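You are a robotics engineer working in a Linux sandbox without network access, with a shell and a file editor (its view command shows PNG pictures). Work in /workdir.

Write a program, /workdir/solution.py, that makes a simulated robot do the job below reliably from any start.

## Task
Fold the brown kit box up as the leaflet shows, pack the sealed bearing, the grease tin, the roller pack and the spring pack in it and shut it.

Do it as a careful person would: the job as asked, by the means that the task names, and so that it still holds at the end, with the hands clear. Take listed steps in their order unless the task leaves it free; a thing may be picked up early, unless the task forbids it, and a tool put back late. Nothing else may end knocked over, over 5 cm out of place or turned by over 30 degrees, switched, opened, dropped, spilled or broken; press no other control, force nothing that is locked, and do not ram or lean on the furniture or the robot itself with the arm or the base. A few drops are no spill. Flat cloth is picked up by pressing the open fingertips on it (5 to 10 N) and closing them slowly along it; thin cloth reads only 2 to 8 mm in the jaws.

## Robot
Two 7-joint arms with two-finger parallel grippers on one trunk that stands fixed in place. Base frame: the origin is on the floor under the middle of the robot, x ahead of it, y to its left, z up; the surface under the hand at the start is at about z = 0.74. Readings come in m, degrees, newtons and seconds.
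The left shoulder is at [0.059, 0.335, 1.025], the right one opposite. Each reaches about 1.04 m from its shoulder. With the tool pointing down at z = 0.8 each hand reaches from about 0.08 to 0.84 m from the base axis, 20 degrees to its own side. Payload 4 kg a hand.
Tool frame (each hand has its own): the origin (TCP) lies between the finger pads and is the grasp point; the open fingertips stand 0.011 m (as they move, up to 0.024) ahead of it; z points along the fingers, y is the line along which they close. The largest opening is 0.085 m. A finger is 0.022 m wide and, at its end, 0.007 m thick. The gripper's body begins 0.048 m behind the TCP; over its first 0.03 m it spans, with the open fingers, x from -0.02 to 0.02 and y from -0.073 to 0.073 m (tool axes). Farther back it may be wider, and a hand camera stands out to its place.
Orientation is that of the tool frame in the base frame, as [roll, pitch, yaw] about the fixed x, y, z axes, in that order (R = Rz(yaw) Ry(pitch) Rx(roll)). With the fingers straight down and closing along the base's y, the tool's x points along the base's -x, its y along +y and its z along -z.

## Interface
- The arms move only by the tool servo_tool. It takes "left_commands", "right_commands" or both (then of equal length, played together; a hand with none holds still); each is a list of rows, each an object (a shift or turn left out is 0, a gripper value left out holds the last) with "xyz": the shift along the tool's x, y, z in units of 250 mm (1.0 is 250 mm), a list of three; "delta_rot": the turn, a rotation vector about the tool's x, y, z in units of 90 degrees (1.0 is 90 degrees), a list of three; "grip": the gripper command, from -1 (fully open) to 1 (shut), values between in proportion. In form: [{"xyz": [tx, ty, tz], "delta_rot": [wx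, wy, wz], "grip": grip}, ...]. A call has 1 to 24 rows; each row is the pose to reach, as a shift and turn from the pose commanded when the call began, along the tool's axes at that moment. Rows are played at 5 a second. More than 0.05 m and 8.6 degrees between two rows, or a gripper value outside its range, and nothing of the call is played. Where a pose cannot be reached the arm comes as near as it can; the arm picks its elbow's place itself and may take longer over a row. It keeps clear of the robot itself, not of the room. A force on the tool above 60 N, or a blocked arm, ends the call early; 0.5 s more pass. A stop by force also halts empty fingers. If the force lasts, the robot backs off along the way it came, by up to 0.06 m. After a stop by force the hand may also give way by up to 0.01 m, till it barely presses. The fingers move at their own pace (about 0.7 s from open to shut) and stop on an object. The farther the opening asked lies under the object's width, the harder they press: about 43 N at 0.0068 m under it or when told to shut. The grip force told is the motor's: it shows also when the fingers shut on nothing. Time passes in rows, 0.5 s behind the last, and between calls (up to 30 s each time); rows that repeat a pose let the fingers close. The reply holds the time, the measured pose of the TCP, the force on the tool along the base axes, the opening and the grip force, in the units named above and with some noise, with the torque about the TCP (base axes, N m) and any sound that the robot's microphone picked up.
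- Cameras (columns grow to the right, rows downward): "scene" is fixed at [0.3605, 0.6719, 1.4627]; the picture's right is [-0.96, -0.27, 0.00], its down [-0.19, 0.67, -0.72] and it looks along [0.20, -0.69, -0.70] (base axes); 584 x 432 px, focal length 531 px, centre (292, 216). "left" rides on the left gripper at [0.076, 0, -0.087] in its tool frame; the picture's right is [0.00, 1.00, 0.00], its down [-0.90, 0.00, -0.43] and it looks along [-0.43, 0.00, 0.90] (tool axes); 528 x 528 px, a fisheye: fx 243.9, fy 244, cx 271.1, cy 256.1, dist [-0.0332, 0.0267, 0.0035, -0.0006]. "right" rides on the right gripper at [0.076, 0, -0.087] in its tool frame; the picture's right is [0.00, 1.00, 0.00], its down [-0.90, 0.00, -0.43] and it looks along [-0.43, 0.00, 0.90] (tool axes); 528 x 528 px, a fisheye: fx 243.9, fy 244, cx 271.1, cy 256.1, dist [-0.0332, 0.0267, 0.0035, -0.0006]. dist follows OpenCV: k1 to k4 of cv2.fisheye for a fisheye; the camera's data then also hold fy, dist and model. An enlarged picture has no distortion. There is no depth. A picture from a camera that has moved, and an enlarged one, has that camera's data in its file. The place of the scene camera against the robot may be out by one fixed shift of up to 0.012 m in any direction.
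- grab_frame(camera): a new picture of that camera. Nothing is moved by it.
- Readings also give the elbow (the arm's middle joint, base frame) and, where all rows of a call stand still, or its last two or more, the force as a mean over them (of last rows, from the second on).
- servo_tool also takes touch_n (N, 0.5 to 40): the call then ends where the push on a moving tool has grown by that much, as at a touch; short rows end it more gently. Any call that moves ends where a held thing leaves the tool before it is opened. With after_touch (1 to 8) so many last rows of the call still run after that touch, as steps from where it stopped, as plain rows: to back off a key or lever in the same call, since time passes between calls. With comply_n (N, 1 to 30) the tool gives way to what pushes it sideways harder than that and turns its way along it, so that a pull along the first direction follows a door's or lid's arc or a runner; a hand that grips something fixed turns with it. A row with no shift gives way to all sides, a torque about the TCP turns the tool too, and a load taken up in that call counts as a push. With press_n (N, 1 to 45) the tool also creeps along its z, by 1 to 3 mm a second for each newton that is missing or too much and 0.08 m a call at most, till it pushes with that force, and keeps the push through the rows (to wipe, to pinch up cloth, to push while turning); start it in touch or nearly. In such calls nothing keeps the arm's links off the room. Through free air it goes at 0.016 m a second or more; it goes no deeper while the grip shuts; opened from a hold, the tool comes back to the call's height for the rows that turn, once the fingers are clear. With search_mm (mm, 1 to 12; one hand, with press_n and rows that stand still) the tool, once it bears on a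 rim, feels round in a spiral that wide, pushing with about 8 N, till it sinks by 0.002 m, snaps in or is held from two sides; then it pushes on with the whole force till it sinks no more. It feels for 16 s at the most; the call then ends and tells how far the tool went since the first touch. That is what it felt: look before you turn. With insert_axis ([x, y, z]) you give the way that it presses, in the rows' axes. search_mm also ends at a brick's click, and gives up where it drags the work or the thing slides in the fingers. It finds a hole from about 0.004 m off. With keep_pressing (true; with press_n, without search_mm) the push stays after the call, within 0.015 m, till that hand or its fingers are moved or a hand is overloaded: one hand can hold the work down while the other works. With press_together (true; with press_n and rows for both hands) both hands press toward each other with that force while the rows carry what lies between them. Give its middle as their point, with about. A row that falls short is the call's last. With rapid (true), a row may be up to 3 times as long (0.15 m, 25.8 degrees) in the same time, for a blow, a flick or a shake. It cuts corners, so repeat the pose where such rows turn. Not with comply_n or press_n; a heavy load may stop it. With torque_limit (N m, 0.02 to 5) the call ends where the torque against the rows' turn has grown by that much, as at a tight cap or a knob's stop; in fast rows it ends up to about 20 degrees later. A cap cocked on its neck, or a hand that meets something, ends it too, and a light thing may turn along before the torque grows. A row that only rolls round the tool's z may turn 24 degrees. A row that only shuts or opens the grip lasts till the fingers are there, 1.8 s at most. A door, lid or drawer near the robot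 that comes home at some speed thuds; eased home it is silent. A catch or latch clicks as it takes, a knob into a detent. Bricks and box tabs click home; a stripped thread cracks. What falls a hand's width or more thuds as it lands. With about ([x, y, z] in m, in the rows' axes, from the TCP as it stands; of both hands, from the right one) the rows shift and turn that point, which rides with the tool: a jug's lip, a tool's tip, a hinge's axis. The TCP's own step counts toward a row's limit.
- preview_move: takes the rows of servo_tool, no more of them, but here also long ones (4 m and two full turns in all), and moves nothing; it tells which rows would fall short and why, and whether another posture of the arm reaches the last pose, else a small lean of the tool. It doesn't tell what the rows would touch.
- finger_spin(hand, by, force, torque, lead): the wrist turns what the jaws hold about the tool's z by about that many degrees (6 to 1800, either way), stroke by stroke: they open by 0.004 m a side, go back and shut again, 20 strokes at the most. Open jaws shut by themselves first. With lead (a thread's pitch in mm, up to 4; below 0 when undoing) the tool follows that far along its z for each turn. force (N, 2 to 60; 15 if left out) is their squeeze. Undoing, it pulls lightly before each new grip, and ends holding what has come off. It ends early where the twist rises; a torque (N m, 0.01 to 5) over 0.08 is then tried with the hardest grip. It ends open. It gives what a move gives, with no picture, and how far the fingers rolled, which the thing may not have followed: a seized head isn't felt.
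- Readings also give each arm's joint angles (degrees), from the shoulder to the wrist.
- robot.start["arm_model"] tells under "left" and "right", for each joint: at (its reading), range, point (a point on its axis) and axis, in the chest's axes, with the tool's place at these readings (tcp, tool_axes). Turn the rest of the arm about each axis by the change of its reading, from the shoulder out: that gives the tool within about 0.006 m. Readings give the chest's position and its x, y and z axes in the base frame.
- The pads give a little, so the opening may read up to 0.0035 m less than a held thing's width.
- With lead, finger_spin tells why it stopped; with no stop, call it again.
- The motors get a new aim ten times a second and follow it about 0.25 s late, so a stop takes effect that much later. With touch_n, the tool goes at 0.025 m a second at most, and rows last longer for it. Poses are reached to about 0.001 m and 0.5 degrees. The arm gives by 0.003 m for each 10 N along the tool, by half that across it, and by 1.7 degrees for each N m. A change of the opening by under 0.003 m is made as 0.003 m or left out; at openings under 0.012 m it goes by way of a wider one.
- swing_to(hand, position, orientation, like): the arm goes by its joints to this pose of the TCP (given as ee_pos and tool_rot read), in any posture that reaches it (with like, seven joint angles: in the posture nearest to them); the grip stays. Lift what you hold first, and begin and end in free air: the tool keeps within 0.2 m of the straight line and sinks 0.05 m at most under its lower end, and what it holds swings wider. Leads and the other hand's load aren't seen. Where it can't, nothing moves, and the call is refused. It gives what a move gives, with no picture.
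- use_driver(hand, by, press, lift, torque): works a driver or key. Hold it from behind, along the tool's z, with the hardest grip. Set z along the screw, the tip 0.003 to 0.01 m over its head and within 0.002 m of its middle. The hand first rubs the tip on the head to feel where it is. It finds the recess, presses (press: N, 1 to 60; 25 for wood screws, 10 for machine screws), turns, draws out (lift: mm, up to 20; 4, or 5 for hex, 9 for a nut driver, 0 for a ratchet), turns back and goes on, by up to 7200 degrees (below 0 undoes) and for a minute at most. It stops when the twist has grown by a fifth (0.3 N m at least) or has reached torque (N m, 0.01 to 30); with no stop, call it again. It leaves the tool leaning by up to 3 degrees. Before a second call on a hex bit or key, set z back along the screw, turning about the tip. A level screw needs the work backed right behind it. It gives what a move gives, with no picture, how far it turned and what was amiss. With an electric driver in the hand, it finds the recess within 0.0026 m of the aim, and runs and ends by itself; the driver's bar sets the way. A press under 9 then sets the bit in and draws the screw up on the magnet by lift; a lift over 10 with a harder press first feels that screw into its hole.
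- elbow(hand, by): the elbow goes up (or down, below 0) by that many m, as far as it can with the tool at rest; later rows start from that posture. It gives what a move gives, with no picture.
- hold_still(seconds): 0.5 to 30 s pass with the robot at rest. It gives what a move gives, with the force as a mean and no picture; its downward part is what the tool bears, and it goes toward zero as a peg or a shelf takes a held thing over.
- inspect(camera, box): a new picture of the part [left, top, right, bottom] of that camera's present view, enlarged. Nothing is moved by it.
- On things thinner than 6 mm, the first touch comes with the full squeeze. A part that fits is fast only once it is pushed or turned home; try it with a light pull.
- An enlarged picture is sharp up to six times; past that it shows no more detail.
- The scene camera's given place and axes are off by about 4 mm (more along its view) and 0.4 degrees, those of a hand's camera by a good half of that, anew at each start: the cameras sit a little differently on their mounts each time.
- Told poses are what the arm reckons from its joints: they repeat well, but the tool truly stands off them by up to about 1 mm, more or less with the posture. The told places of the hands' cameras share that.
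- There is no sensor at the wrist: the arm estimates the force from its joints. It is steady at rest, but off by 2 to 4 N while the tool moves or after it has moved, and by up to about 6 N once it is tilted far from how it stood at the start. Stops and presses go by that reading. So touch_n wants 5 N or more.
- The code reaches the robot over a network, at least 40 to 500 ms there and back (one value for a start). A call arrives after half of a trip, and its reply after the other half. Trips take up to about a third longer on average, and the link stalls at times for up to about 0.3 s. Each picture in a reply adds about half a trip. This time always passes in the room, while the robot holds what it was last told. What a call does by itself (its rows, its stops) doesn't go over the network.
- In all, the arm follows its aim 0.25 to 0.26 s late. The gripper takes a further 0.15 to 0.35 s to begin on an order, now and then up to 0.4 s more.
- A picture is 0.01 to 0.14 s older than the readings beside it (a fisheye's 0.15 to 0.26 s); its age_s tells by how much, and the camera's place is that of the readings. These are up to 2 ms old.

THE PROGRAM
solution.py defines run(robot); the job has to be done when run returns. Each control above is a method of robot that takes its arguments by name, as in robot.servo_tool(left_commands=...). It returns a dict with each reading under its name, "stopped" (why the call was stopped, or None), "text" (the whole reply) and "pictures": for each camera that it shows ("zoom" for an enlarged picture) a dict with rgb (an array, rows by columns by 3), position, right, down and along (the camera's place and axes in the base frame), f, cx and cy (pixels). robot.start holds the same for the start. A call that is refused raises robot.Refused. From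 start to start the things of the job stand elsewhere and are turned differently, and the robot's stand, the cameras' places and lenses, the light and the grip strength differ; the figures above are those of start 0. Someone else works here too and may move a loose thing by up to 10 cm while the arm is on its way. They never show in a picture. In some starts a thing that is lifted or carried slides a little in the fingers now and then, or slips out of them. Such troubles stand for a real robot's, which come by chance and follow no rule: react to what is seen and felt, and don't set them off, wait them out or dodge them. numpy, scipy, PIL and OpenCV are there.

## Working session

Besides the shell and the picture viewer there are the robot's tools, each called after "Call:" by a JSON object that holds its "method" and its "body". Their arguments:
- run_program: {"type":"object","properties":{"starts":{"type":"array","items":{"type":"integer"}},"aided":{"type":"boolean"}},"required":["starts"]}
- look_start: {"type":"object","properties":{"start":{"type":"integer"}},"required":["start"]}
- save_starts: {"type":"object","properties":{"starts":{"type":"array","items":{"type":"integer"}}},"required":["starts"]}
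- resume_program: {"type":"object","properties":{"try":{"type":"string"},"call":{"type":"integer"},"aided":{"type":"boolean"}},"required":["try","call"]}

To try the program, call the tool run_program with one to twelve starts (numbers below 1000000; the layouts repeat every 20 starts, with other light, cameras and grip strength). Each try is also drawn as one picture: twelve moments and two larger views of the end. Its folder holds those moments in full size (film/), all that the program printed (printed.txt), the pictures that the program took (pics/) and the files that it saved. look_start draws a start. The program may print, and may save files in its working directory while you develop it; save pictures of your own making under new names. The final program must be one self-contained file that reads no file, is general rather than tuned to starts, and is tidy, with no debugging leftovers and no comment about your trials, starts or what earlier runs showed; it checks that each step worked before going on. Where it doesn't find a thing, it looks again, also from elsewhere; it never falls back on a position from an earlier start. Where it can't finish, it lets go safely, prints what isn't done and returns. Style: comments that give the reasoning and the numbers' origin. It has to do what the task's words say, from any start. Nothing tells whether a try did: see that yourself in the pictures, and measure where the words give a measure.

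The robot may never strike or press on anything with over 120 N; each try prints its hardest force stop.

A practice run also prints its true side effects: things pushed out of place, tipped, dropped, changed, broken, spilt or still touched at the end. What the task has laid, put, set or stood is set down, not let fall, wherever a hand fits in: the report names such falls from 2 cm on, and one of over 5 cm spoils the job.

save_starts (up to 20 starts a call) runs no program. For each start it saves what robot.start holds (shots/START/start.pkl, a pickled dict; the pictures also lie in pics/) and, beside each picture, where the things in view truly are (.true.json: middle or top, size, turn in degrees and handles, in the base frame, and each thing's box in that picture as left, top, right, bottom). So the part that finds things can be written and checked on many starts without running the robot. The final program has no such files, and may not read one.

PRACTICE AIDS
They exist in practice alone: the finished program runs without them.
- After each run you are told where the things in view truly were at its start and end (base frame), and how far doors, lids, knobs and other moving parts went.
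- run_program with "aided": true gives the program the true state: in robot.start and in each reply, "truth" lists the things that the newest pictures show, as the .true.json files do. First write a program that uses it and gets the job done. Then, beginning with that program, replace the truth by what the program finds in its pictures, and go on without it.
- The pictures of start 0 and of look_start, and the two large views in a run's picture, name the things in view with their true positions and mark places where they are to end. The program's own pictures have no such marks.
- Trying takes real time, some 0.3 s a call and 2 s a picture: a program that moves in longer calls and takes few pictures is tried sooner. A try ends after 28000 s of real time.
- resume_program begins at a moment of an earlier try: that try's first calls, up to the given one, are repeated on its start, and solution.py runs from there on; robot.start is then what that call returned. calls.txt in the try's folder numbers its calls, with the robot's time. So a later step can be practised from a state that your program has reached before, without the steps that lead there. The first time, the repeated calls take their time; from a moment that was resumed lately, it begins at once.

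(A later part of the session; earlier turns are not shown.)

Call:
{"method": "run_program", "body": {"starts": [120,121,122,123,124,125,128,129,135,137,143,146], "aided": false}}

```text
start 120: the program ran to its end; ended at 1119 s after 514 calls; force stops 0; side effects: none; picture: runs/092_start120/film.png
truly, at the start (base frame, m): brown kit box middle [0.552, 0.05, 0.741], turned -169.0 degrees; sealed bearing middle [0.453, 0.289, 0.749], turned -17.0 degrees; brown kit box inside top [0.553, 0.048, 0.743], turned -169.0 degrees; grease tin middle [0.546, 0.297, 0.75], turned 57.0 degrees; roller pack middle [0.511, -0.364, 0.751], turned 86.0 degrees; spring pack middle [0.629, -0.353, 0.751], turned -95.0 degrees; brown kit box right lid wing middle [0.502, -0.185, 0.741], turned to 0.0 degrees (shut 90.0, open 0.0); brown kit box lid middle [0.595, -0.163, 0.741], turned to 0.0 degrees (shut 90.0, open 0.0); brown kit box right back ear middle [0.47, -0.08, 0.741], turned to 0.0 degrees (shut 90.0, open 0.0); brown kit box lid flap middle [0.615, -0.263, 0.741], turned to 0.0 degrees (shut 90.0, open 0.0); brown kit box back wall middle [0.574, -0.059, 0.741], turned to -0.0 degrees (shut 90.0, open 0.0); brown kit box front wall middle [0.531, 0.159, 0.741], turned to -0.0 degrees (shut 90.0, open 0.0); brown kit box wall top middle [0.525, 0.186, 0.741], turned to -0.0 degrees (shut 90.0, open 0.0); brown kit box inner wall middle [0.52, 0.213, 0.741], turned to 0.0 degrees (shut 90.0, open 0.0); brown kit box right front ear middle [0.426, 0.139, 0.741], turned to -0.0 degrees (shut 90.0, open 0.0); brown kit box left lid wing middle [0.69, -0.148, 0.741], turned to 0.0 degrees (shut 90.0, open 0.0)
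truly, at the end (base frame, m): brown kit box inside top [0.529, 0.062, 0.743], turned -175.0 degrees; brown kit box wall top middle [0.522, 0.147, 0.791], turned to 90.0 degrees (shut 90.0, open 0.0); brown kit box right front ear middle [0.469, 0.143, 0.766], turned to 89.6 degrees (shut 90.0, open 0.0); brown kit box lid flap middle [0.522, 0.14, 0.769], turned to 88.3 degrees (shut 90.0, open 0.0); brown kit box front wall middle [0.521, 0.151, 0.766], turned to 89.4 degrees (shut 90.0, open 0.0); brown kit box inner wall middle [0.522, 0.143, 0.766], turned to 89.1 degrees (shut 90.0, open 0.0); brown kit box lid middle [0.529, 0.058, 0.79], turned to 91.6 degrees (shut 90.0, open 0.0); brown kit box right lid wing middle [0.452, 0.054, 0.771], turned to 87.7 degrees (shut 90.0, open 0.0); brown kit box right side middle [0.447, 0.057, 0.766], turned to 89.2 degrees (shut 90.0, open 0.0); brown kit box back wall middle [0.537, -0.023, 0.766], turned to 88.7 degrees (shut 90.0, open 0.0); brown kit box left lid wing middle [0.607, 0.068, 0.771], turned to 87.7 degrees (shut 90.0, open 0.0); brown kit box left side middle [0.61, 0.071, 0.766], turned to 89.2 degrees (shut 90.0, open 0.0); yellow plug middle [0.469, -0.452, 0.747], turned -90.0 degrees
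truly, parts that move: brown kit box right lid wing turns from 90 (shut) to 0 (open) degrees: 0 at the start, 0 to 100.6 on the way, 87.7 at the end; brown kit box lid turns from 90 (shut) to 0 (open) degrees: 0 at the start, -1.4 to 91.6 on the way, 91.6 at the end; brown kit box right back ear turns from 90 (shut) to 0 (open) degrees: 0 at the start, -0.1 to 172 on the way, 93.7 at the end; brown kit box lid flap turns from 90 (shut) to 0 (open) degrees: 0 at the start, -0.4 to 104.6 on the way, 88.3 at the end; brown kit box back wall turns from 90 (shut) to 0 (open) degrees: -0 at the start, -0.8 to 90.7 on the way, 88.7 at the end; brown kit box front wall turns from 90 (shut) to 0 (open) degrees: -0 at the start, -0 to 97.4 on the way, 89.4 at the end; brown kit box wall top turns from 90 (shut) to 0 (open) degrees: -0 at the start, -0 to 98.6 on the way, 90 at the end; brown kit box inner wall turns from 90 (shut) to 0 (open) degrees: 0 at the start, 0 to 106.3 on the way, 89.1 at the end
The box is folded, packed and shut.

start 121: the program ran to its end; ended at 994 s after 529 calls; force stops 0; side effects: none; picture: runs/092_start121/film.png
truly, at the start (base frame, m): brown kit box middle [0.585, -0.049, 0.741], turned 168.0 degrees; sealed bearing middle [0.492, 0.238, 0.749], turned 2.0 degrees; brown kit box inside top [0.585, -0.05, 0.743], turned 168.0 degrees; grease tin middle [0.656, 0.216, 0.75], turned 49.0 degrees; roller pack middle [0.62, -0.423, 0.751], turned -109.0 degrees; spring pack middle [0.711, -0.353, 0.751], turned 76.0 degrees; brown kit box right lid wing middle [0.444, -0.243, 0.741], turned to 0.0 degrees (shut 90.0, open 0.0); brown kit box lid middle [0.538, -0.261, 0.741], turned to 0.0 degrees (shut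 90.0, open 0.0); brown kit box lid flap middle [0.516, -0.36, 0.741], turned to 0.0 degrees (shut 90.0, open 0.0); brown kit box right back ear middle [0.458, -0.134, 0.741], turned to 0.0 degrees (shut 90.0, open 0.0); brown kit box back wall middle [0.561, -0.157, 0.741], turned to -0.0 degrees (shut 90.0, open 0.0); brown kit box right front ear middle [0.506, 0.084, 0.741], turned to -0.0 degrees (shut 90.0, open 0.0); brown kit box left lid wing middle [0.631, -0.285, 0.741], turned to 0.0 degrees (shut 90.0, open 0.0); brown kit box left back ear middle [0.665, -0.18, 0.741], turned to 0.0 degrees (shut 90.0, open 0.0); brown kit box right side middle [0.482, -0.026, 0.741], turned to 0.0 degrees (shut 90.0, open 0.0); brown kit box wall top middle [0.615, 0.087, 0.741], turned to -0.0 degrees (shut 90.0, open 0.0)
truly, at the end (base frame, m): brown kit box inside top [0.513, -0.004, 0.743], turned 178.0 degrees; brown kit box wall top middle [0.515, 0.081, 0.791], turned to 90.3 degrees (shut 90.0, open 0.0); brown kit box right front ear middle [0.462, 0.082, 0.766], turned to 89.6 degrees (shut 90.0, open 0.0); brown kit box lid flap middle [0.515, 0.074, 0.769], turned to 90.0 degrees (shut 90.0, open 0.0); brown kit box front wall middle [0.515, 0.084, 0.766], turned to 89.4 degrees (shut 90.0, open 0.0); brown kit box inner wall middle [0.515, 0.077, 0.766], turned to 88.9 degrees (shut 90.0, open 0.0); brown kit box lid middle [0.513, -0.008, 0.79], turned to 90.2 degrees (shut 90.0, open 0.0); brown kit box right lid wing middle [0.435, -0.002, 0.771], turned to 87.7 degrees (shut 90.0, open 0.0); brown kit box right side middle [0.431, -0.001, 0.766], turned to 89.2 degrees (shut 90.0, open 0.0); brown kit box back wall middle [0.51, -0.089, 0.766],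 turned to 90.2 degrees (shut 90.0, open 0.0); brown kit box left lid wing middle [0.59, -0.006, 0.771], turned to 87.7 degrees (shut 90.0, open 0.0); brown kit box left side middle [0.594, -0.005, 0.766], turned to 89.2 degrees (shut 90.0, open 0.0); yellow plug middle [0.469, -0.502, 0.747], turned -90.0 degrees; box leaflet middle [0.88, -0.047, 0.873], turned -91.0 degrees
truly, parts that move: brown kit box right lid wing turns from 90 (shut) to 0 (open) degrees: 0 at the start, 0 to 100.6 on the way, 87.7 at the end; brown kit box lid turns from 90 (shut) to 0 (open) degrees: 0 at the start, -1.2 to 90.2 on the way, 90.2 at the end; brown kit box lid flap turns from 90 (shut) to 0 (open) degrees: 0 at the start, -0.5 to 105.3 on the way, 90 at the end; brown kit box right back ear turns from 90 (shut) to 0 (open) degrees: 0 at the start, 0 to 172 on the way, 96.9 at the end; brown kit box back wall turns from 90 (shut) to 0 (open) degrees: -0 at the start, -0.5 to 90.7 on the way, 90.2 at the end; brown kit box right front ear turns from 90 (shut) to 0 (open) degrees: -0 at the start, -0 to 170.3 on the way, 89.6 at the end; brown kit box left lid wing turns from 90 (shut) to 0 (open) degrees: 0 at the start, -0.2 to 97.4 on the way, 87.7 at the end; brown kit box left back ear turns from 90 (shut) to 0 (open) degrees: 0 at the start, 0 to 172 on the way, 96.1 at the end
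The box is folded, packed and shut.

start 122: the program ran to its end; ended at 939 s after 498 calls; force stops 0; side effects: none; picture: runs/092_start122/film.png
truly, at the start (base frame, m): brown kit box middle [0.442, 0.012, 0.741], turned -171.0 degrees; sealed bearing middle [0.335, 0.273, 0.749], turned 129.0 degrees; brown kit box inside top [0.443, 0.011, 0.743], turned -171.0 degrees; grease tin middle [0.564, 0.254, 0.75], turned -94.0 degrees; roller pack middle [0.705, -0.345, 0.751], turned 140.0 degrees; spring pack middle [0.317, -0.372, 0.751], turned -89.0 degrees; brown kit box lid middle [0.476, -0.202, 0.741], turned to 0.0 degrees (shut 90.0, open 0.0); brown kit box left lid wing middle [0.572, -0.19, 0.741], turned to 0.0 degrees (shut 90.0, open 0.0); brown kit box back wall middle [0.46, -0.098, 0.741], turned to -0.0 degrees (shut 90.0, open 0.0); brown kit box lid flap middle [0.492, -0.302, 0.741], turned to 0.0 degrees (shut 90.0, open 0.0); brown kit box left back ear middle [0.564, -0.08, 0.741], turned to 0.0 degrees (shut 90.0, open 0.0); brown kit box right lid wing middle [0.382, -0.221, 0.741], turned to 0.0 degrees (shut 90.0, open 0.0); brown kit box right back ear middle [0.355, -0.114, 0.741], turned to 0.0 degrees (shut 90.0, open 0.0); brown kit box front wall middle [0.425, 0.122, 0.741], turned to -0.0 degrees (shut 90.0, open 0.0); brown kit box wall top middle [0.421, 0.15, 0.741], turned to -0.0 degrees (shut 90.0, open 0.0); brown kit box inner wall middle [0.416, 0.177, 0.741], turned to 0.0 degrees (shut 90.0, open 0.0)
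truly, at the end (base frame, m): brown kit box inside top [0.441, 0.012, 0.743], turned -173.0 degrees; brown kit box wall top middle [0.43, 0.097, 0.791], turned to 89.2 degrees (shut 90.0, open 0.0); brown kit box lid flap middle [0.431, 0.089, 0.769], turned to 87.6 degrees (shut 90.0, open 0.0); brown kit box front wall middle [0.43, 0.1, 0.766], turned to 89.4 degrees (shut 90.0, open 0.0); brown kit box inner wall middle [0.431, 0.093, 0.766], turned to 90.0 degrees (shut 90.0, open 0.0); brown kit box lid middle [0.441, 0.007, 0.79], turned to 92.3 degrees (shut 90.0, open 0.0); brown kit box right lid wing middle [0.364, 0.001, 0.771], turned to 87.7 degrees (shut 90.0, open 0.0); brown kit box right side middle [0.359, 0.004, 0.766], turned to 89.3 degrees (shut 90.0, open 0.0); brown kit box back wall middle [0.452, -0.073, 0.766], turned to 88.2 degrees (shut 90.0, open 0.0); brown kit box left lid wing middle [0.518, 0.02, 0.771], turned to 87.7 degrees (shut 90.0, open 0.0); brown kit box left side middle [0.522, 0.024, 0.766], turned to 89.3 degrees (shut 90.0, open 0.0); yellow plug middle [0.319, -0.452, 0.747], turned -90.0 degrees; yellow lead middle [0.472, -0.452, 0.743]; yellow plug middle [0.319, -0.498, 0.747], turned -90.0 degrees; box leaflet middle [0.782, 0.012, 0.873], turned -82.0 degrees; yellow lead middle [0.472, -0.498, 0.743]
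truly, parts that move: brown kit box lid turns from 90 (shut) to 0 (open) degrees: 0 at the start, -1.1 to 92.3 on the way, 92.3 at the end; brown kit box left lid wing turns from 90 (shut) to 0 (open) degrees: 0 at the start, 0 to 99.1 on the way, 87.7 at the end; brown kit box back wall turns from 90 (shut) to 0 (open) degrees: -0 at the start, -0.3 to 90.7 on the way, 88.2 at the end; brown kit box lid flap turns from 90 (shut) to 0 (open) degrees: 0 at the start, -0.2 to 104.2 on the way, 87.6 at the end; brown kit box left back ear turns from 90 (shut) to 0 (open) degrees: 0 at the start, -0.1 to 170.1 on the way, 93.6 at the end; brown kit box right lid wing turns from 90 (shut) to 0 (open) degrees: 0 at the start, 0 to 101.4 on the way, 87.7 at the end; brown kit box right back ear turns from 90 (shut) to 0 (open) degrees: 0 at the start, -0.1 to 171.3 on the way, 93.7 at the end; brown kit box front wall turns from 90 (shut) to 0 (open) degrees: -0 at the start, -0 to 97.9 on the way, 89.4 at the end
The box is folded, packed and shut.

start 123: the program ran to its end; ended at 1084 s after 532 calls; force stops 0; side effects: none; picture: runs/092_start123/film.png
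truly, at the start (base frame, m): brown kit box middle [0.568, 0.016, 0.741], turned 152.0 degrees; sealed bearing middle [0.702, 0.244, 0.749], turned 133.0 degrees; brown kit box inside top [0.567, 0.014, 0.743], turned 152.0 degrees; grease tin middle [0.433, 0.254, 0.75], turned -131.0 degrees; roller pack middle [0.466, -0.343, 0.751], turned -97.0 degrees; spring pack middle [0.612, -0.391, 0.751], turned 43.0 degrees; yellow lead middle [0.572, -0.452, 0.743]; brown kit box left lid wing middle [0.549, -0.224, 0.741], turned to 0.0 degrees (shut 90.0, open 0.0); yellow lead middle [0.572, -0.498, 0.743]; brown kit box right front ear middle [0.527, 0.165, 0.741], turned to -0.0 degrees (shut 90.0, open 0.0); yellow plug middle [0.725, -0.452, 0.747], turned -90.0 degrees; brown kit box lid flap middle [0.418, -0.266, 0.741], turned to 0.0 degrees (shut 90.0, open 0.0); yellow plug middle [0.419, -0.452, 0.747], turned -90.0 degrees; yellow lead middle [0.572, -0.544, 0.743]; brown kit box lid middle [0.466, -0.176, 0.741], turned to 0.0 degrees (shut 90.0, open 0.0); yellow plug middle [0.725, -0.498, 0.747], turned -90.0 degrees
truly, at the end (base frame, m): brown kit box inside top [0.544, 0.02, 0.743], turned 178.0 degrees; brown kit box wall top middle [0.547, 0.105, 0.79], turned to 91.2 degrees (shut 90.0, open 0.0); brown kit box right front ear middle [0.495, 0.107, 0.766], turned to 89.6 degrees (shut 90.0, open 0.0); brown kit box front wall middle [0.547, 0.108, 0.766], turned to 89.4 degrees (shut 90.0, open 0.0); brown kit box lid flap middle [0.547, 0.098, 0.768], turned to 89.9 degrees (shut 90.0, open 0.0); brown kit box inner wall middle [0.547, 0.101, 0.766], turned to 88.0 degrees (shut 90.0, open 0.0); brown kit box lid middle [0.544, 0.017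, 0.789], turned to 90.4 degrees (shut 90.0, open 0.0); brown kit box right lid wing middle [0.467, 0.023, 0.77], turned to 87.8 degrees (shut 90.0, open 0.0); brown kit box right side middle [0.463, 0.024, 0.766], turned to 89.3 degrees (shut 90.0, open 0.0); brown kit box back wall middle [0.541, -0.065, 0.766], turned to 90.5 degrees (shut 90.0, open 0.0); brown kit box left lid wing middle [0.622, 0.017, 0.77], turned to 87.8 degrees (shut 90.0, open 0.0); brown kit box left side middle [0.626, 0.019, 0.766], turned to 89.3 degrees (shut 90.0, open 0.0); yellow plug middle [0.419, -0.452, 0.747], turned -90.0 degrees; box leaflet middle [0.901, 0.052, 0.873], turned -84.0 degrees; yellow lead middle [0.572, -0.452, 0.743]; yellow plug middle [0.419, -0.498, 0.747], turned -90.0 degrees
truly, parts that move: brown kit box left lid wing turns from 90 (shut) to 0 (open) degrees: 0 at the start, 0 to 101.4 on the way, 87.8 at the end; brown kit box right front ear turns from 90 (shut) to 0 (open) degrees: -0 at the start, -0 to 172 on the way, 89.6 at the end; brown kit box lid flap turns from 90 (shut) to 0 (open) degrees: 0 at the start, -1.2 to 108 on the way, 89.9 at the end; brown kit box lid turns from 90 (shut) to 0 (open) degrees: 0 at the start, -0.3 to 90.4 on the way, 90.4 at the end; brown kit box right lid wing turns from 90 (shut) to 0 (open) degrees: 0 at the start, 0 to 99 on the way, 87.8 at the end; brown kit box back wall turns from 90 (shut) to 0 (open) degrees: -0 at the start, -0.4 to 90.7 on the way, 90.5 at the end; brown kit box left back ear turns from 90 (shut) to 0 (open) degrees: 0 at the start, -0.2 to 171.2 on the way, 95.4 at the end; brown kit box right side turns from 90 (shut) to 0 (open) degrees: 0 at the start, 0 to 133.6 on the way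, 89.3 at the end
The box is folded, packed and shut.

start 124: the program ran to its end; ended at 1133 s after 577 calls; force stops 0; side effects: none; picture: runs/092_start124/film.png
truly, at the start (base frame, m): brown kit box middle [0.534, 0.189, 0.741], turned 180.0 degrees; sealed bearing middle [0.307, 0.395, 0.749], turned 117.0 degrees; brown kit box inside top [0.534, 0.188, 0.743], turned 180.0 degrees; grease tin middle [0.489, 0.473, 0.75], turned 3.0 degrees; roller pack middle [0.32, -0.149, 0.751], turned -150.0 degrees; spring pack middle [0.554, -0.24, 0.751], turned -163.0 degrees; brown kit box right lid wing middle [0.437, -0.031, 0.741], turned to 0.0 degrees (shut 90.0, open 0.0); brown kit box right back ear middle [0.428, 0.079, 0.741], turned to 0.0 degrees (shut 90.0, open 0.0); brown kit box inner wall middle [0.535, 0.356, 0.741], turned to 0.0 degrees (shut 90.0, open 0.0); brown kit box wall top middle [0.535, 0.329, 0.741], turned to -0.0 degrees (shut 90.0, open 0.0); brown kit box right front ear middle [0.429, 0.302, 0.741], turned to -0.0 degrees (shut 90.0, open 0.0); brown kit box front wall middle [0.535, 0.301, 0.741], turned to -0.0 degrees (shut 90.0, open 0.0); brown kit box lid middle [0.533, -0.028, 0.741], turned to 0.0 degrees (shut 90.0, open 0.0); brown kit box back wall middle [0.534, 0.078, 0.741], turned to -0.0 degrees (shut 90.0, open 0.0); brown kit box right side middle [0.428, 0.19, 0.741], turned to 0.0 degrees (shut 90.0, open 0.0); brown kit box lid flap middle [0.533, -0.129, 0.741], turned to 0.0 degrees (shut 90.0, open 0.0)
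truly, at the end (base frame, m): brown kit box inside top [0.51, 0.13, 0.743], turned 179.0 degrees; brown kit box wall top middle [0.511, 0.215, 0.791], turned to 89.5 degrees (shut 90.0, open 0.0); brown kit box lid flap middle [0.511, 0.208, 0.768], turned to 90.2 degrees (shut 90.0, open 0.0); brown kit box front wall middle [0.511, 0.219, 0.766], turned to 89.4 degrees (shut 90.0, open 0.0); brown kit box inner wall middle [0.511, 0.212, 0.766], turned to 89.7 degrees (shut 90.0, open 0.0); brown kit box lid middle [0.509, 0.127, 0.79], turned to 90.1 degrees (shut 90.0, open 0.0); brown kit box right lid wing middle [0.432, 0.132, 0.77], turned to 87.7 degrees (shut 90.0, open 0.0); brown kit box right side middle [0.428, 0.133, 0.766], turned to 89.3 degrees (shut 90.0, open 0.0); brown kit box back wall middle [0.508, 0.046, 0.766], turned to 90.6 degrees (shut 90.0, open 0.0); brown kit box left lid wing middle [0.587, 0.129, 0.77], turned to 87.7 degrees (shut 90.0, open 0.0); brown kit box left side middle [0.591, 0.131, 0.766], turned to 89.3 degrees (shut 90.0, open 0.0); yellow plug middle [0.319, -0.302, 0.747], turned -90.0 degrees; yellow lead middle [0.472, -0.302, 0.743]; yellow plug middle [0.319, -0.348, 0.747], turned -90.0 degrees; yellow lead middle [0.472, -0.348, 0.743]; box leaflet middle [0.814, 0.03, 0.873], turned -88.0 degrees
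truly, parts that move: brown kit box right lid wing turns from 90 (shut) to 0 (open) degrees: 0 at the start, 0 to 99.9 on the way, 87.7 at the end; brown kit box right back ear turns from 90 (shut) to 0 (open) degrees: 0 at the start, -0.1 to 172 on the way, 98.9 at the end; brown kit box inner wall turns from 90 (shut) to 0 (open) degrees: 0 at the start, 0 to 109.2 on the way, 89.7 at the end; brown kit box wall top turns from 90 (shut) to 0 (open) degrees: -0 at the start, -0 to 98.4 on the way, 89.5 at the end; brown kit box right front ear turns from 90 (shut) to 0 (open) degrees: -0 at the start, -0 to 171.4 on the way, 89.6 at the end; brown kit box front wall turns from 90 (shut) to 0 (open) degrees: -0 at the start, -0 to 98 on the way, 89.4 at the end; brown kit box lid turns from 90 (shut) to 0 (open) degrees: 0 at the start, -1.3 to 90.1 on the way, 90.1 at the end; brown kit box back wall turns from 90 (shut) to 0 (open) degrees: -0 at the start, -0.5 to 90.7 on the way, 90.6 at the end
The box is folded, packed and shut.

start 125: the program ran to its end; ended at 1173 s after 609 calls; force stops 0; side effects: none; picture: runs/092_start125/film.png
truly, at the start (base frame, m): brown kit box middle [0.583, 0.026, 0.741], turned -158.0 degrees; sealed bearing middle [0.504, 0.393, 0.749], turned 113.0 degrees; brown kit box inside top [0.584, 0.025, 0.743], turned -158.0 degrees; grease tin middle [0.6, 0.381, 0.75], turned 48.0 degrees; roller pack middle [0.469, -0.178, 0.751], turned 18.0 degrees; spring pack middle [0.465, -0.28, 0.751], turned 31.0 degrees; brown kit box inner wall middle [0.52, 0.181, 0.741], turned to 0.0 degrees (shut 90.0, open 0.0); brown kit box wall top middle [0.53, 0.155, 0.741], turned to -0.0 degrees (shut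 90.0, open 0.0); brown kit box front wall middle [0.541, 0.129, 0.741], turned to -0.0 degrees (shut 90.0, open 0.0); brown kit box right back ear middle [0.527, -0.116, 0.741], turned to 0.0 degrees (shut 90.0, open 0.0); brown kit box right side middle [0.485, -0.014, 0.741], turned to 0.0 degrees (shut 90.0, open 0.0); brown kit box right front ear middle [0.442, 0.09, 0.741], turned to -0.0 degrees (shut 90.0, open 0.0); brown kit box left front ear middle [0.639, 0.171, 0.741], turned to -0.0 degrees (shut 90.0, open 0.0); brown kit box back wall middle [0.625, -0.077, 0.741], turned to -0.0 degrees (shut 90.0, open 0.0); brown kit box right lid wing middle [0.578, -0.214, 0.741], turned to 0.0 degrees (shut 90.0, open 0.0); brown kit box left side middle [0.681, 0.067, 0.741], turned to 0.0 degrees (shut 90.0, open 0.0)
truly, at the end (base frame, m): brown kit box inside top [0.551, 0.045, 0.743], turned 179.0 degrees; brown kit box wall top middle [0.552, 0.13, 0.791], turned to 89.5 degrees (shut 90.0, open 0.0); brown kit box right front ear middle [0.5, 0.131, 0.766], turned to 89.6 degrees (shut 90.0, open 0.0); brown kit box lid flap middle [0.552, 0.123, 0.769], turned to 88.3 degrees (shut 90.0, open 0.0); brown kit box front wall middle [0.553, 0.134, 0.766], turned to 89.4 degrees (shut 90.0, open 0.0); brown kit box inner wall middle [0.552, 0.127, 0.766], turned to 89.7 degrees (shut 90.0, open 0.0); brown kit box lid middle [0.551, 0.041, 0.79], turned to 91.7 degrees (shut 90.0, open 0.0); brown kit box right lid wing middle [0.473, 0.045, 0.771], turned to 87.7 degrees (shut 90.0, open 0.0); brown kit box right side middle [0.469, 0.048, 0.766], turned to 89.3 degrees (shut 90.0, open 0.0); brown kit box back wall middle [0.55, -0.04, 0.766], turned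 to 88.9 degrees (shut 90.0, open 0.0); brown kit box left lid wing middle [0.629, 0.043, 0.771], turned to 87.7 degrees (shut 90.0, open 0.0); brown kit box left side middle [0.633, 0.046, 0.766], turned to 89.3 degrees (shut 90.0, open 0.0); brown kit box left back ear middle [0.604, -0.034, 0.766], turned to 95.9 degrees (shut 90.0, open 0.0); yellow plug middle [0.469, -0.352, 0.747], turned -90.0 degrees; yellow plug middle [0.469, -0.398, 0.747], turned -90.0 degrees; yellow lead middle [0.622, -0.352, 0.743]
truly, parts that move: brown kit box inner wall turns from 90 (shut) to 0 (open) degrees: 0 at the start, 0 to 104.9 on the way, 89.7 at the end; brown kit box wall top turns from 90 (shut) to 0 (open) degrees: -0 at the start, -0 to 98.6 on the way, 89.5 at the end; brown kit box front wall turns from 90 (shut) to 0 (open) degrees: -0 at the start, -0 to 98 on the way, 89.4 at the end; brown kit box right back ear turns from 90 (shut) to 0 (open) degrees: 0 at the start, -0.1 to 169.6 on the way, 94.7 at the end; brown kit box right side turns from 90 (shut) to 0 (open) degrees: 0 at the start, 0 to 133.4 on the way, 89.3 at the end; brown kit box right front ear turns from 90 (shut) to 0 (open) degrees: -0 at the start, -0 to 170.3 on the way, 89.6 at the end; brown kit box left front ear turns from 90 (shut) to 0 (open) degrees: -0 at the start, -0 to 168.6 on the way, 89.6 at the end; brown kit box back wall turns from 90 (shut) to 0 (open) degrees: -0 at the start, -0.6 to 90.7 on the way, 88.9 at the end
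The box is folded, packed and shut.

start 128: the program ran to its end; ended at 1145 s after 594 calls; force stops 0; side effects: none; picture: runs/092_start128/film.png
truly, at the start (base frame, m): brown kit box middle [0.586, 0.17, 0.741], turned 168.0 degrees; sealed bearing middle [0.491, 0.392, 0.749], turned 53.0 degrees; brown kit box inside top [0.586, 0.168, 0.743], turned 168.0 degrees; grease tin middle [0.763, 0.349, 0.75], turned 43.0 degrees; roller pack middle [0.446, -0.204, 0.751], turned -106.0 degrees; spring pack middle [0.774, -0.242, 0.751], turned -151.0 degrees; brown kit box right lid wing middle [0.446, -0.025, 0.741], turned to 0.0 degrees (shut 90.0, open 0.0); brown kit box lid middle [0.54, -0.043, 0.741], turned to 0.0 degrees (shut 90.0, open 0.0); brown kit box lid flap middle [0.519, -0.142, 0.741], turned to 0.0 degrees (shut 90.0, open 0.0); brown kit box right front ear middle [0.507, 0.302, 0.741], turned to -0.0 degrees (shut 90.0, open 0.0); brown kit box right back ear middle [0.459, 0.084, 0.741], turned to 0.0 degrees (shut 90.0, open 0.0); brown kit box back wall middle [0.563, 0.061, 0.741], turned to -0.0 degrees (shut 90.0, open 0.0); brown kit box inner wall middle [0.622, 0.333, 0.741], turned to 0.0 degrees (shut 90.0, open 0.0); brown kit box left lid wing middle [0.633, -0.066, 0.741], turned to 0.0 degrees (shut 90.0, open 0.0); brown kit box wall top middle [0.616, 0.306, 0.741], turned to -0.0 degrees (shut 90.0, open 0.0); brown kit box front wall middle [0.61, 0.278, 0.741], turned to -0.0 degrees (shut 90.0, open 0.0)
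truly, at the end (base frame, m): brown kit box inside top [0.54, 0.106, 0.743], turned 171.0 degrees; brown kit box wall top middle [0.553, 0.19, 0.791], turned to 89.5 degrees (shut 90.0, open 0.0); brown kit box lid flap middle [0.552, 0.183, 0.769], turned to 89.8 degrees (shut 90.0, open 0.0); brown kit box right front ear middle [0.501, 0.199, 0.766], turned to 89.6 degrees (shut 90.0, open 0.0); brown kit box front wall middle [0.554, 0.194, 0.766], turned to 89.4 degrees (shut 90.0, open 0.0); brown kit box inner wall middle [0.553, 0.187, 0.766], turned to 89.7 degrees (shut 90.0, open 0.0); brown kit box lid middle [0.539, 0.103, 0.79], turned to 90.3 degrees (shut 90.0, open 0.0); brown kit box right lid wing middle [0.463, 0.118, 0.771], turned to 87.7 degrees (shut 90.0, open 0.0); brown kit box right side middle [0.459, 0.121, 0.766], turned to 89.2 degrees (shut 90.0, open 0.0); brown kit box back wall middle [0.526, 0.022, 0.766], turned to 90.0 degrees (shut 90.0, open 0.0); brown kit box left lid wing middle [0.617, 0.094, 0.771], turned to 87.7 degrees (shut 90.0, open 0.0); brown kit box left side middle [0.621, 0.095, 0.766], turned to 89.2 degrees (shut 90.0, open 0.0); yellow plug middle [0.469, -0.352, 0.747], turned -90.0 degrees; yellow plug middle [0.469, -0.398, 0.747], turned -90.0 degrees; box leaflet middle [0.935, 0.082, 0.873], turned -96.0 degrees
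truly, parts that move: brown kit box right lid wing turns from 90 (shut) to 0 (open) degrees: 0 at the start, 0 to 100.8 on the way, 87.7 at the end; brown kit box lid turns from 90 (shut) to 0 (open) degrees: 0 at the start, -1.2 to 90.3 on the way, 90.3 at the end; brown kit box lid flap turns from 90 (shut) to 0 (open) degrees: 0 at the start, -0.6 to 104.3 on the way, 89.8 at the end; brown kit box right front ear turns from 90 (shut) to 0 (open) degrees: -0 at the start, -0 to 169.9 on the way, 89.6 at the end; brown kit box right back ear turns from 90 (shut) to 0 (open) degrees: 0 at the start, 0 to 172 on the way, 95 at the end; brown kit box back wall turns from 90 (shut) to 0 (open) degrees: -0 at the start, -0.9 to 90.7 on the way, 90 at the end; brown kit box inner wall turns from 90 (shut) to 0 (open) degrees: 0 at the start, 0 to 109.7 on the way, 89.7 at the end; brown kit box left lid wing turns from 90 (shut) to 0 (open) degrees: 0 at the start, -0.1 to 99.1 on the way, 87.7 at the end
The box is folded, packed and shut.

start 129: the program ran to its end; ended at 1069 s after 520 calls; force stops 0; side effects: none; picture: runs/092_start129/film.png
truly, at the start (base frame, m): brown kit box middle [0.439, 0.063, 0.741], turned 149.0 degrees; sealed bearing middle [0.48, 0.36, 0.749], turned 136.0 degrees; brown kit box inside top [0.438, 0.062, 0.743], turned 149.0 degrees; grease tin middle [0.704, 0.237, 0.75], turned 138.0 degrees; roller pack middle [0.33, -0.337, 0.751], turned -32.0 degrees; spring pack middle [0.518, -0.227, 0.751], turned -83.0 degrees; box leaflet middle [0.731, -0.091, 0.873], turned -89.0 degrees; brown kit box left back ear middle [0.471, -0.086, 0.741], turned to 0.0 degrees (shut 90.0, open 0.0); brown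 kit box left lid wing middle [0.405, -0.175, 0.741], turned to 0.0 degrees (shut 90.0, open 0.0); brown kit box left side middle [0.529, 0.008, 0.741], turned to -0.0 degrees (shut 90.0, open 0.0); brown kit box back wall middle [0.381, -0.031, 0.741], turned to -0.0 degrees (shut 90.0, open 0.0); brown kit box inner wall middle [0.526, 0.206, 0.741], turned to 0.0 degrees (shut 90.0, open 0.0); brown kit box wall top middle [0.511, 0.182, 0.741], turned to -0.0 degrees (shut 90.0, open 0.0); brown kit box right front ear middle [0.407, 0.215, 0.741], turned to -0.0 degrees (shut 90.0, open 0.0); brown kit box front wall middle [0.497, 0.158, 0.741], turned to -0.0 degrees (shut 90.0, open 0.0); brown kit box lid middle [0.325, -0.122, 0.741], turned to 0.0 degrees (shut 90.0, open 0.0)
truly, at the end (base frame, m): brown kit box inside top [0.433, 0.092, 0.743], turned -175.0 degrees; brown kit box wall top middle [0.426, 0.177, 0.79], turned to 91.2 degrees (shut 90.0, open 0.0); brown kit box right front ear middle [0.373, 0.173, 0.766], turned to 89.6 degrees (shut 90.0, open 0.0); brown kit box lid flap middle [0.426, 0.169, 0.769], turned to 87.5 degrees (shut 90.0, open 0.0); brown kit box front wall middle [0.425, 0.181, 0.766], turned to 89.4 degrees (shut 90.0, open 0.0); brown kit box inner wall middle [0.426, 0.174, 0.766], turned to 87.9 degrees (shut 90.0, open 0.0); brown kit box lid middle [0.434, 0.088, 0.79], turned to 92.3 degrees (shut 90.0, open 0.0); brown kit box right lid wing middle [0.356, 0.084, 0.771], turned to 87.7 degrees (shut 90.0, open 0.0); brown kit box right side middle [0.351, 0.087, 0.766], turned to 89.3 degrees (shut 90.0, open 0.0); brown kit box back wall middle [0.441, 0.007, 0.766], turned to 88.2 degrees (shut 90.0, open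 0.0); brown kit box left lid wing middle [0.511, 0.097, 0.771], turned to 87.7 degrees (shut 90.0, open 0.0); brown kit box left side middle [0.514, 0.101, 0.766], turned to 89.3 degrees (shut 90.0, open 0.0); yellow plug middle [0.319, -0.402, 0.747], turned -90.0 degrees; yellow lead middle [0.472, -0.402, 0.743]; box leaflet middle [0.731, -0.091, 0.873], turned -89.0 degrees; yellow plug middle [0.319, -0.448, 0.747], turned -90.0 degrees
truly, parts that move: brown kit box left back ear turns from 90 (shut) to 0 (open) degrees: 0 at the start, -0.3 to 172 on the way, 94.9 at the end; brown kit box left lid wing turns from 90 (shut) to 0 (open) degrees: 0 at the start, -0.4 to 101.3 on the way, 87.7 at the end; brown kit box left side turns from 90 (shut) to 0 (open) degrees: -0 at the start, -0 to 134.3 on the way, 89.3 at the end; brown kit box back wall turns from 90 (shut) to 0 (open) degrees: -0 at the start, -0.4 to 90.7 on the way, 88.2 at the end; brown kit box inner wall turns from 90 (shut) to 0 (open) degrees: 0 at the start, 0 to 108.9 on the way, 87.9 at the end; brown kit box wall top turns from 90 (shut) to 0 (open) degrees: -0 at the start, -0 to 98.6 on the way, 91.2 at the end; brown kit box right front ear turns from 90 (shut) to 0 (open) degrees: -0 at the start, -0 to 172 on the way, 89.6 at the end; brown kit box front wall turns from 90 (shut) to 0 (open) degrees: -0 at the start, -0 to 97.5 on the way, 89.4 at the end
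The box is folded, packed and shut.

start 135: the program ran to its end; ended at 982 s after 540 calls; force stops 0; side effects: none; picture: runs/092_start135/film.png
truly, at the start (base frame, m): brown kit box middle [0.559, 0.0, 0.741], turned 166.0 degrees; sealed bearing middle [0.514, 0.284, 0.749], turned -166.0 degrees; brown kit box inside top [0.559, -0.002, 0.743], turned 166.0 degrees; grease tin middle [0.795, 0.276, 0.75], turned -34.0 degrees; roller pack middle [0.765, -0.266, 0.751], turned -55.0 degrees; spring pack middle [0.684, -0.292, 0.751], turned -14.0 degrees; brown kit box lid middle [0.508, -0.211, 0.741], turned to 0.0 degrees (shut 90.0, open 0.0); brown kit box lid flap middle [0.485, -0.31, 0.741], turned to 0.0 degrees (shut 90.0, open 0.0); brown kit box right lid wing middle [0.414, -0.192, 0.741], turned to 0.0 degrees (shut 90.0, open 0.0); brown kit box left lid wing middle [0.601, -0.237, 0.741], turned to 0.0 degrees (shut 90.0, open 0.0); brown kit box back wall middle [0.533, -0.108, 0.741], turned to -0.0 degrees (shut 90.0, open 0.0); brown kit box right front ear middle [0.483, 0.134, 0.741], turned to -0.0 degrees (shut 90.0, open 0.0); brown kit box right back ear middle [0.43, -0.083, 0.741], turned to 0.0 degrees (shut 90.0, open 0.0); brown kit box left back ear middle [0.636, -0.133, 0.741], turned to 0.0 degrees (shut 90.0, open 0.0); brown kit box right side middle [0.456, 0.025, 0.741], turned to 0.0 degrees (shut 90.0, open 0.0); yellow plug middle [0.469, -0.452, 0.747], turned -90.0 degrees
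truly, at the end (base frame, m): brown kit box inside top [0.498, -0.011, 0.743], turned 180.0 degrees; brown kit box wall top middle [0.498, 0.074, 0.791], turned to 89.9 degrees (shut 90.0, open 0.0); brown kit box front wall middle [0.498, 0.077, 0.766], turned to 89.4 degrees (shut 90.0, open 0.0); brown kit box lid flap middle [0.498, 0.066, 0.768], turned to 87.5 degrees (shut 90.0, open 0.0); brown kit box inner wall middle [0.498, 0.07, 0.766], turned to 89.3 degrees (shut 90.0, open 0.0); brown kit box lid middle [0.498, -0.016, 0.789], turned to 92.3 degrees (shut 90.0, open 0.0); brown kit box right lid wing middle [0.42, -0.012, 0.77], turned to 87.7 degrees (shut 90.0, open 0.0); brown kit box right side middle [0.416, -0.009, 0.766], turned to 89.3 degrees (shut 90.0, open 0.0); brown kit box back wall middle [0.497, -0.097, 0.766], turned to 88.4 degrees (shut 90.0, open 0.0); brown kit box left lid wing middle [0.575, -0.013, 0.77], turned to 87.7 degrees (shut 90.0, open 0.0); brown kit box left side middle [0.579, -0.01, 0.766], turned to 89.3 degrees (shut 90.0, open 0.0); yellow plug middle [0.469, -0.452, 0.747], turned -90.0 degrees; yellow plug middle [0.469, -0.498, 0.747], turned -90.0 degrees; yellow lead middle [0.622, -0.452, 0.743]; yellow plug middle [0.469, -0.544, 0.747], turned -90.0 degrees
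truly, parts that move: brown kit box lid turns from 90 (shut) to 0 (open) degrees: 0 at the start, -1.2 to 92.3 on the way, 92.3 at the end; brown kit box lid flap turns from 90 (shut) to 0 (open) degrees: 0 at the start, -0.6 to 104.3 on the way, 87.5 at the end; brown kit box right lid wing turns from 90 (shut) to 0 (open) degrees: 0 at the start, 0 to 103 on the way, 87.7 at the end; brown kit box left lid wing turns from 90 (shut) to 0 (open) degrees: 0 at the start, 0 to 96.3 on the way, 87.7 at the end; brown kit box back wall turns from 90 (shut) to 0 (open) degrees: -0 at the start, -0.5 to 90.7 on the way, 88.4 at the end; brown kit box right front ear turns from 90 (shut) to 0 (open) degrees: -0 at the start, -0.9 to 171.5 on the way, 89.6 at the end; brown kit box right back ear turns from 90 (shut) to 0 (open) degrees: 0 at the start, -0.9 to 172 on the way, 94.2 at the end; brown kit box left back ear turns from 90 (shut) to 0 (open) degrees: 0 at the start, -0.1 to 172 on the way, 94.3 at the end
The box is folded, packed and shut.

start 137: the program ran to its end; ended at 1024 s after 560 calls; force stops 0; side effects: none; picture: runs/092_start137/film.png
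truly, at the start (base frame, m): brown kit box middle [0.631, -0.03, 0.741], turned -167.0 degrees; sealed bearing middle [0.85, 0.191, 0.749], turned 72.0 degrees; brown kit box inside top [0.631, -0.032, 0.743], turned -167.0 degrees; grease tin middle [0.558, 0.323, 0.75], turned -114.0 degrees; roller pack middle [0.49, -0.393, 0.751], turned -32.0 degrees; spring pack middle [0.686, -0.403, 0.751], turned -96.0 degrees; brown kit box inner wall middle [0.594, 0.133, 0.741], turned to 0.0 degrees (shut 90.0, open 0.0); brown kit box wall top middle [0.6, 0.106, 0.741], turned to -0.0 degrees (shut 90.0, open 0.0); brown kit box right front ear middle [0.503, 0.056, 0.741], turned to -0.0 degrees (shut 90.0, open 0.0); brown kit box front wall middle [0.606, 0.079, 0.741], turned to -0.0 degrees (shut 90.0, open 0.0); brown kit box left front ear middle [0.709, 0.103, 0.741], turned to -0.0 degrees (shut 90.0, open 0.0); brown kit box right side middle [0.527, -0.053, 0.741], turned to 0.0 degrees (shut 90.0, open 0.0); brown kit box right back ear middle [0.552, -0.161, 0.741], turned to 0.0 degrees (shut 90.0, open 0.0); brown kit box right lid wing middle [0.586, -0.266, 0.741], turned to 0.0 degrees (shut 90.0, open 0.0); brown kit box left side middle [0.734, -0.006, 0.741], turned to 0.0 degrees (shut 90.0, open 0.0); brown kit box back wall middle [0.656, -0.138, 0.741], turned to -0.0 degrees (shut 90.0, open 0.0)
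truly, at the end (base frame, m): brown kit box inside top [0.545, 0.021, 0.743], turned -179.0 degrees; brown kit box wall top middle [0.543, 0.106, 0.791], turned to 89.7 degrees (shut 90.0, open 0.0); brown kit box lid flap middle [0.544, 0.098, 0.769], turned to 88.8 degrees (shut 90.0, open 0.0); brown kit box right front ear middle [0.491, 0.105, 0.766], turned to 89.6 degrees (shut 90.0, open 0.0); brown kit box front wall middle [0.543, 0.109, 0.766], turned to 89.4 degrees (shut 90.0, open 0.0); brown kit box inner wall middle [0.543, 0.102, 0.766], turned to 89.5 degrees (shut 90.0, open 0.0); brown kit box lid middle [0.545, 0.017, 0.79], turned to 91.2 degrees (shut 90.0, open 0.0); brown kit box right lid wing middle [0.468, 0.018, 0.771], turned to 87.7 degrees (shut 90.0, open 0.0); brown kit box right side middle [0.463, 0.021, 0.766], turned to 89.2 degrees (shut 90.0, open 0.0); brown kit box back wall middle [0.547, -0.065, 0.766], turned to 89.2 degrees (shut 90.0, open 0.0); brown kit box left lid wing middle [0.623, 0.022, 0.771], turned to 87.7 degrees (shut 90.0, open 0.0); brown kit box left side middle [0.627, 0.024, 0.766], turned to 89.2 degrees (shut 90.0, open 0.0); yellow plug middle [0.469, -0.452, 0.747], turned -90.0 degrees; yellow plug middle [0.469, -0.498, 0.747], turned -90.0 degrees; yellow lead middle [0.622, -0.452, 0.743]
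truly, parts that move: brown kit box inner wall turns from 90 (shut) to 0 (open) degrees: 0 at the start, 0 to 109.2 on the way, 89.5 at the end; brown kit box wall top turns from 90 (shut) to 0 (open) degrees: -0 at the start, -0 to 98.4 on the way, 89.7 at the end; brown kit box right front ear turns from 90 (shut) to 0 (open) degrees: -0 at the start, -0 to 170.8 on the way, 89.6 at the end; brown kit box front wall turns from 90 (shut) to 0 (open) degrees: -0 at the start, -0 to 98.6 on the way, 89.4 at the end; brown kit box left front ear turns from 90 (shut) to 0 (open) degrees: -0 at the start, -0 to 172 on the way, 89.6 at the end; brown kit box right side turns from 90 (shut) to 0 (open) degrees: 0 at the start, 0 to 133.3 on the way, 89.2 at the end; brown kit box right back ear turns from 90 (shut) to 0 (open) degrees: 0 at the start, -0.1 to 168.9 on the way, 94.5 at the end; brown kit box right lid wing turns from 90 (shut) to 0 (open) degrees: 0 at the start, 0 to 103.2 on the way, 87.7 at the end
The box is folded, packed and shut.

start 143: the program ran to its end; ended at 1149 s after 600 calls; force stops 0; side effects: none; picture: runs/092_start143/film.png
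truly, at the start (base frame, m): brown kit box middle [0.568, 0.016, 0.741], turned 152.0 degrees; sealed bearing middle [0.702, 0.244, 0.749], turned 133.0 degrees; brown kit box inside top [0.567, 0.014, 0.743], turned 152.0 degrees; grease tin middle [0.433, 0.254, 0.75], turned -131.0 degrees; roller pack middle [0.466, -0.343, 0.751], turned -97.0 degrees; spring pack middle [0.612, -0.391, 0.751], turned 43.0 degrees; brown kit box right side middle [0.474, 0.066, 0.741], turned to 0.0 degrees (shut 90.0, open 0.0); brown kit box right front ear middle [0.527, 0.165, 0.741], turned to -0.0 degrees (shut 90.0, open 0.0); brown kit box lid flap middle [0.418, -0.266, 0.741], turned to 0.0 degrees (shut 90.0, open 0.0); brown kit box left lid wing middle [0.549, -0.224, 0.741], turned to 0.0 degrees (shut 90.0, open 0.0); brown kit box lid middle [0.466, -0.176, 0.741], turned to 0.0 degrees (shut 90.0, open 0.0); brown kit box right lid wing middle [0.38, -0.134, 0.741], turned to 0.0 degrees (shut 90.0, open 0.0); brown kit box right back ear middle [0.422, -0.032, 0.741], turned to 0.0 degrees (shut 90.0, open 0.0); brown kit box front wall middle [0.62, 0.114, 0.741], turned to -0.0 degrees (shut 90.0, open 0.0); brown kit box back wall middle [0.516, -0.082, 0.741], turned to -0.0 degrees (shut 90.0, open 0.0); brown kit box left back ear middle [0.609, -0.132, 0.741], turned to 0.0 degrees (shut 90.0, open 0.0)
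truly, at the end (base frame, m): brown kit box inside top [0.547, 0.026, 0.743], turned 179.0 degrees; brown kit box wall top middle [0.548, 0.111, 0.791], turned to 89.4 degrees (shut 90.0, open 0.0); brown kit box lid flap middle [0.548, 0.103, 0.77], turned to 88.0 degrees (shut 90.0, open 0.0); brown kit box right front ear middle [0.495, 0.111, 0.766], turned to 89.6 degrees (shut 90.0, open 0.0); brown kit box front wall middle [0.548, 0.114, 0.766], turned to 89.4 degrees (shut 90.0, open 0.0); brown kit box inner wall middle [0.548, 0.107, 0.766], turned to 89.8 degrees (shut 90.0, open 0.0); brown kit box lid middle [0.547, 0.021, 0.79], turned to 91.8 degrees (shut 90.0, open 0.0); brown kit box right lid wing middle [0.469, 0.025, 0.771], turned to 87.7 degrees (shut 90.0, open 0.0); brown kit box right side middle [0.465, 0.028, 0.766], turned to 89.2 degrees (shut 90.0, open 0.0); brown kit box back wall middle [0.546, -0.06, 0.766], turned to 88.4 degrees (shut 90.0, open 0.0); brown kit box left lid wing middle [0.625, 0.024, 0.771], turned to 87.7 degrees (shut 90.0, open 0.0); brown kit box left side middle [0.629, 0.027, 0.766], turned to 89.2 degrees (shut 90.0, open 0.0); yellow plug middle [0.419, -0.452, 0.747], turned -90.0 degrees; box leaflet middle [0.901, 0.052, 0.873], turned -84.0 degrees; yellow lead middle [0.572, -0.452, 0.743]; yellow plug middle [0.419, -0.498, 0.747], turned -90.0 degrees
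truly, parts that move: brown kit box right side turns from 90 (shut) to 0 (open) degrees: 0 at the start, 0 to 134.5 on the way, 89.2 at the end; brown kit box right front ear turns from 90 (shut) to 0 (open) degrees: -0 at the start, -0.6 to 169.5 on the way, 89.6 at the end; brown kit box lid flap turns from 90 (shut) to 0 (open) degrees: 0 at the start, 0 to 104.1 on the way, 88 at the end; brown kit box left lid wing turns from 90 (shut) to 0 (open) degrees: 0 at the start, -0.4 to 98.3 on the way, 87.7 at the end; brown kit box lid turns from 90 (shut) to 0 (open) degrees: 0 at the start, -1.3 to 91.8 on the way, 91.8 at the end; brown kit box right lid wing turns from 90 (shut) to 0 (open) degrees: 0 at the start, 0 to 101.2 on the way, 87.7 at the end; brown kit box right back ear turns from 90 (shut) to 0 (open) degrees: 0 at the start, -0.6 to 172 on the way, 95.6 at the end; brown kit box front wall turns from 90 (shut) to 0 (open) degrees: -0 at the start, -0 to 98.5 on the way, 89.4 at the end
The box is folded, packed and shut.

start 146: the program ran to its end; ended at 1061 s after 528 calls; force stops 0; side effects: none; picture: runs/092_start146/film.png
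truly, at the start (base frame, m): brown kit box middle [0.527, 0.156, 0.741], turned 164.0 degrees; sealed bearing middle [0.448, 0.379, 0.749], turned 118.0 degrees; brown kit box inside top [0.526, 0.154, 0.743], turned 164.0 degrees; grease tin middle [0.733, 0.276, 0.75], turned -156.0 degrees; roller pack middle [0.476, -0.294, 0.751], turned 5.0 degrees; spring pack middle [0.422, -0.21, 0.751], turned -53.0 degrees; brown kit box inner wall middle [0.573, 0.316, 0.741], turned to 0.0 degrees (shut 90.0, open 0.0); brown kit box wall top middle [0.565, 0.289, 0.741], turned to -0.0 degrees (shut 90.0, open 0.0); brown kit box front wall middle [0.557, 0.263, 0.741], turned to -0.0 degrees (shut 90.0, open 0.0); brown kit box left lid wing middle [0.558, -0.083, 0.741], turned to 0.0 degrees (shut 90.0, open 0.0); brown kit box right front ear middle [0.456, 0.293, 0.741], turned to -0.0 degrees (shut 90.0, open 0.0); brown kit box lid middle [0.467, -0.053, 0.741], turned to 0.0 degrees (shut 90.0, open 0.0); brown kit box left back ear middle [0.598, 0.02, 0.741], turned to 0.0 degrees (shut 90.0, open 0.0); brown kit box lid flap middle [0.439, -0.151, 0.741], turned to 0.0 degrees (shut 90.0, open 0.0); brown kit box back wall middle [0.496, 0.049, 0.741], turned to -0.0 degrees (shut 90.0, open 0.0); brown kit box left front ear middle [0.66, 0.235, 0.741], turned to -0.0 degrees (shut 90.0, open 0.0)
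truly, at the end (base frame, m): brown kit box inside top [0.501, 0.135, 0.743], turned 179.0 degrees; brown kit box wall top middle [0.502, 0.22, 0.79], turned to 91.1 degrees (shut 90.0, open 0.0); brown kit box front wall middle [0.502, 0.223, 0.766], turned to 89.4 degrees (shut 90.0, open 0.0); brown kit box lid flap middle [0.502, 0.212, 0.768], turned to 86.9 degrees (shut 90.0, open 0.0); brown kit box inner wall middle [0.502, 0.216, 0.766], turned to 88.1 degrees (shut 90.0, open 0.0); brown kit box lid middle [0.501, 0.13, 0.789], turned to 92.9 degrees (shut 90.0, open 0.0); brown kit box right lid wing middle [0.424, 0.134, 0.77], turned to 87.8 degrees (shut 90.0, open 0.0); brown kit box right side middle [0.42, 0.137, 0.766], turned to 89.3 degrees (shut 90.0, open 0.0); brown kit box back wall middle [0.501, 0.049, 0.766], turned to 87.9 degrees (shut 90.0, open 0.0); brown kit box left lid wing middle [0.579, 0.132, 0.77], turned to 87.7 degrees (shut 90.0, open 0.0); brown kit box left side middle [0.583, 0.136, 0.766], turned to 89.3 degrees (shut 90.0, open 0.0); brown kit box left back ear middle [0.555, 0.054, 0.766], turned to 92.5 degrees (shut 90.0, open 0.0); yellow plug middle [0.419, -0.352, 0.747], turned -90.0 degrees; yellow plug middle [0.419, -0.398, 0.747], turned -90.0 degrees; yellow lead middle [0.572, -0.352, 0.743]
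truly, parts that move: brown kit box inner wall turns from 90 (shut) to 0 (open) degrees: 0 at the start, 0 to 110.4 on the way, 88.1 at the end; brown kit box wall top turns from 90 (shut) to 0 (open) degrees: -0 at the start, -0 to 98.7 on the way, 91.1 at the end; brown kit box front wall turns from 90 (shut) to 0 (open) degrees: -0 at the start, -0 to 98 on the way, 89.4 at the end; brown kit box left lid wing turns from 90 (shut) to 0 (open) degrees: 0 at the start, 0 to 96.5 on the way, 87.7 at the end; brown kit box right front ear turns from 90 (shut) to 0 (open) degrees: -0 at the start, -0 to 172 on the way, 89.6 at the end; brown kit box lid turns from 90 (shut) to 0 (open) degrees: 0 at the start, -1.3 to 92.9 on the way, 92.9 at the end; brown kit box left back ear turns from 90 (shut) to 0 (open) degrees: 0 at the start, -0.1 to 172 on the way, 92.5 at the end; brown kit box lid flap turns from 90 (shut) to 0 (open) degrees: 0 at the start, 0 to 104.8 on the way, 86.9 at the end
The box is folded, packed and shut.
```

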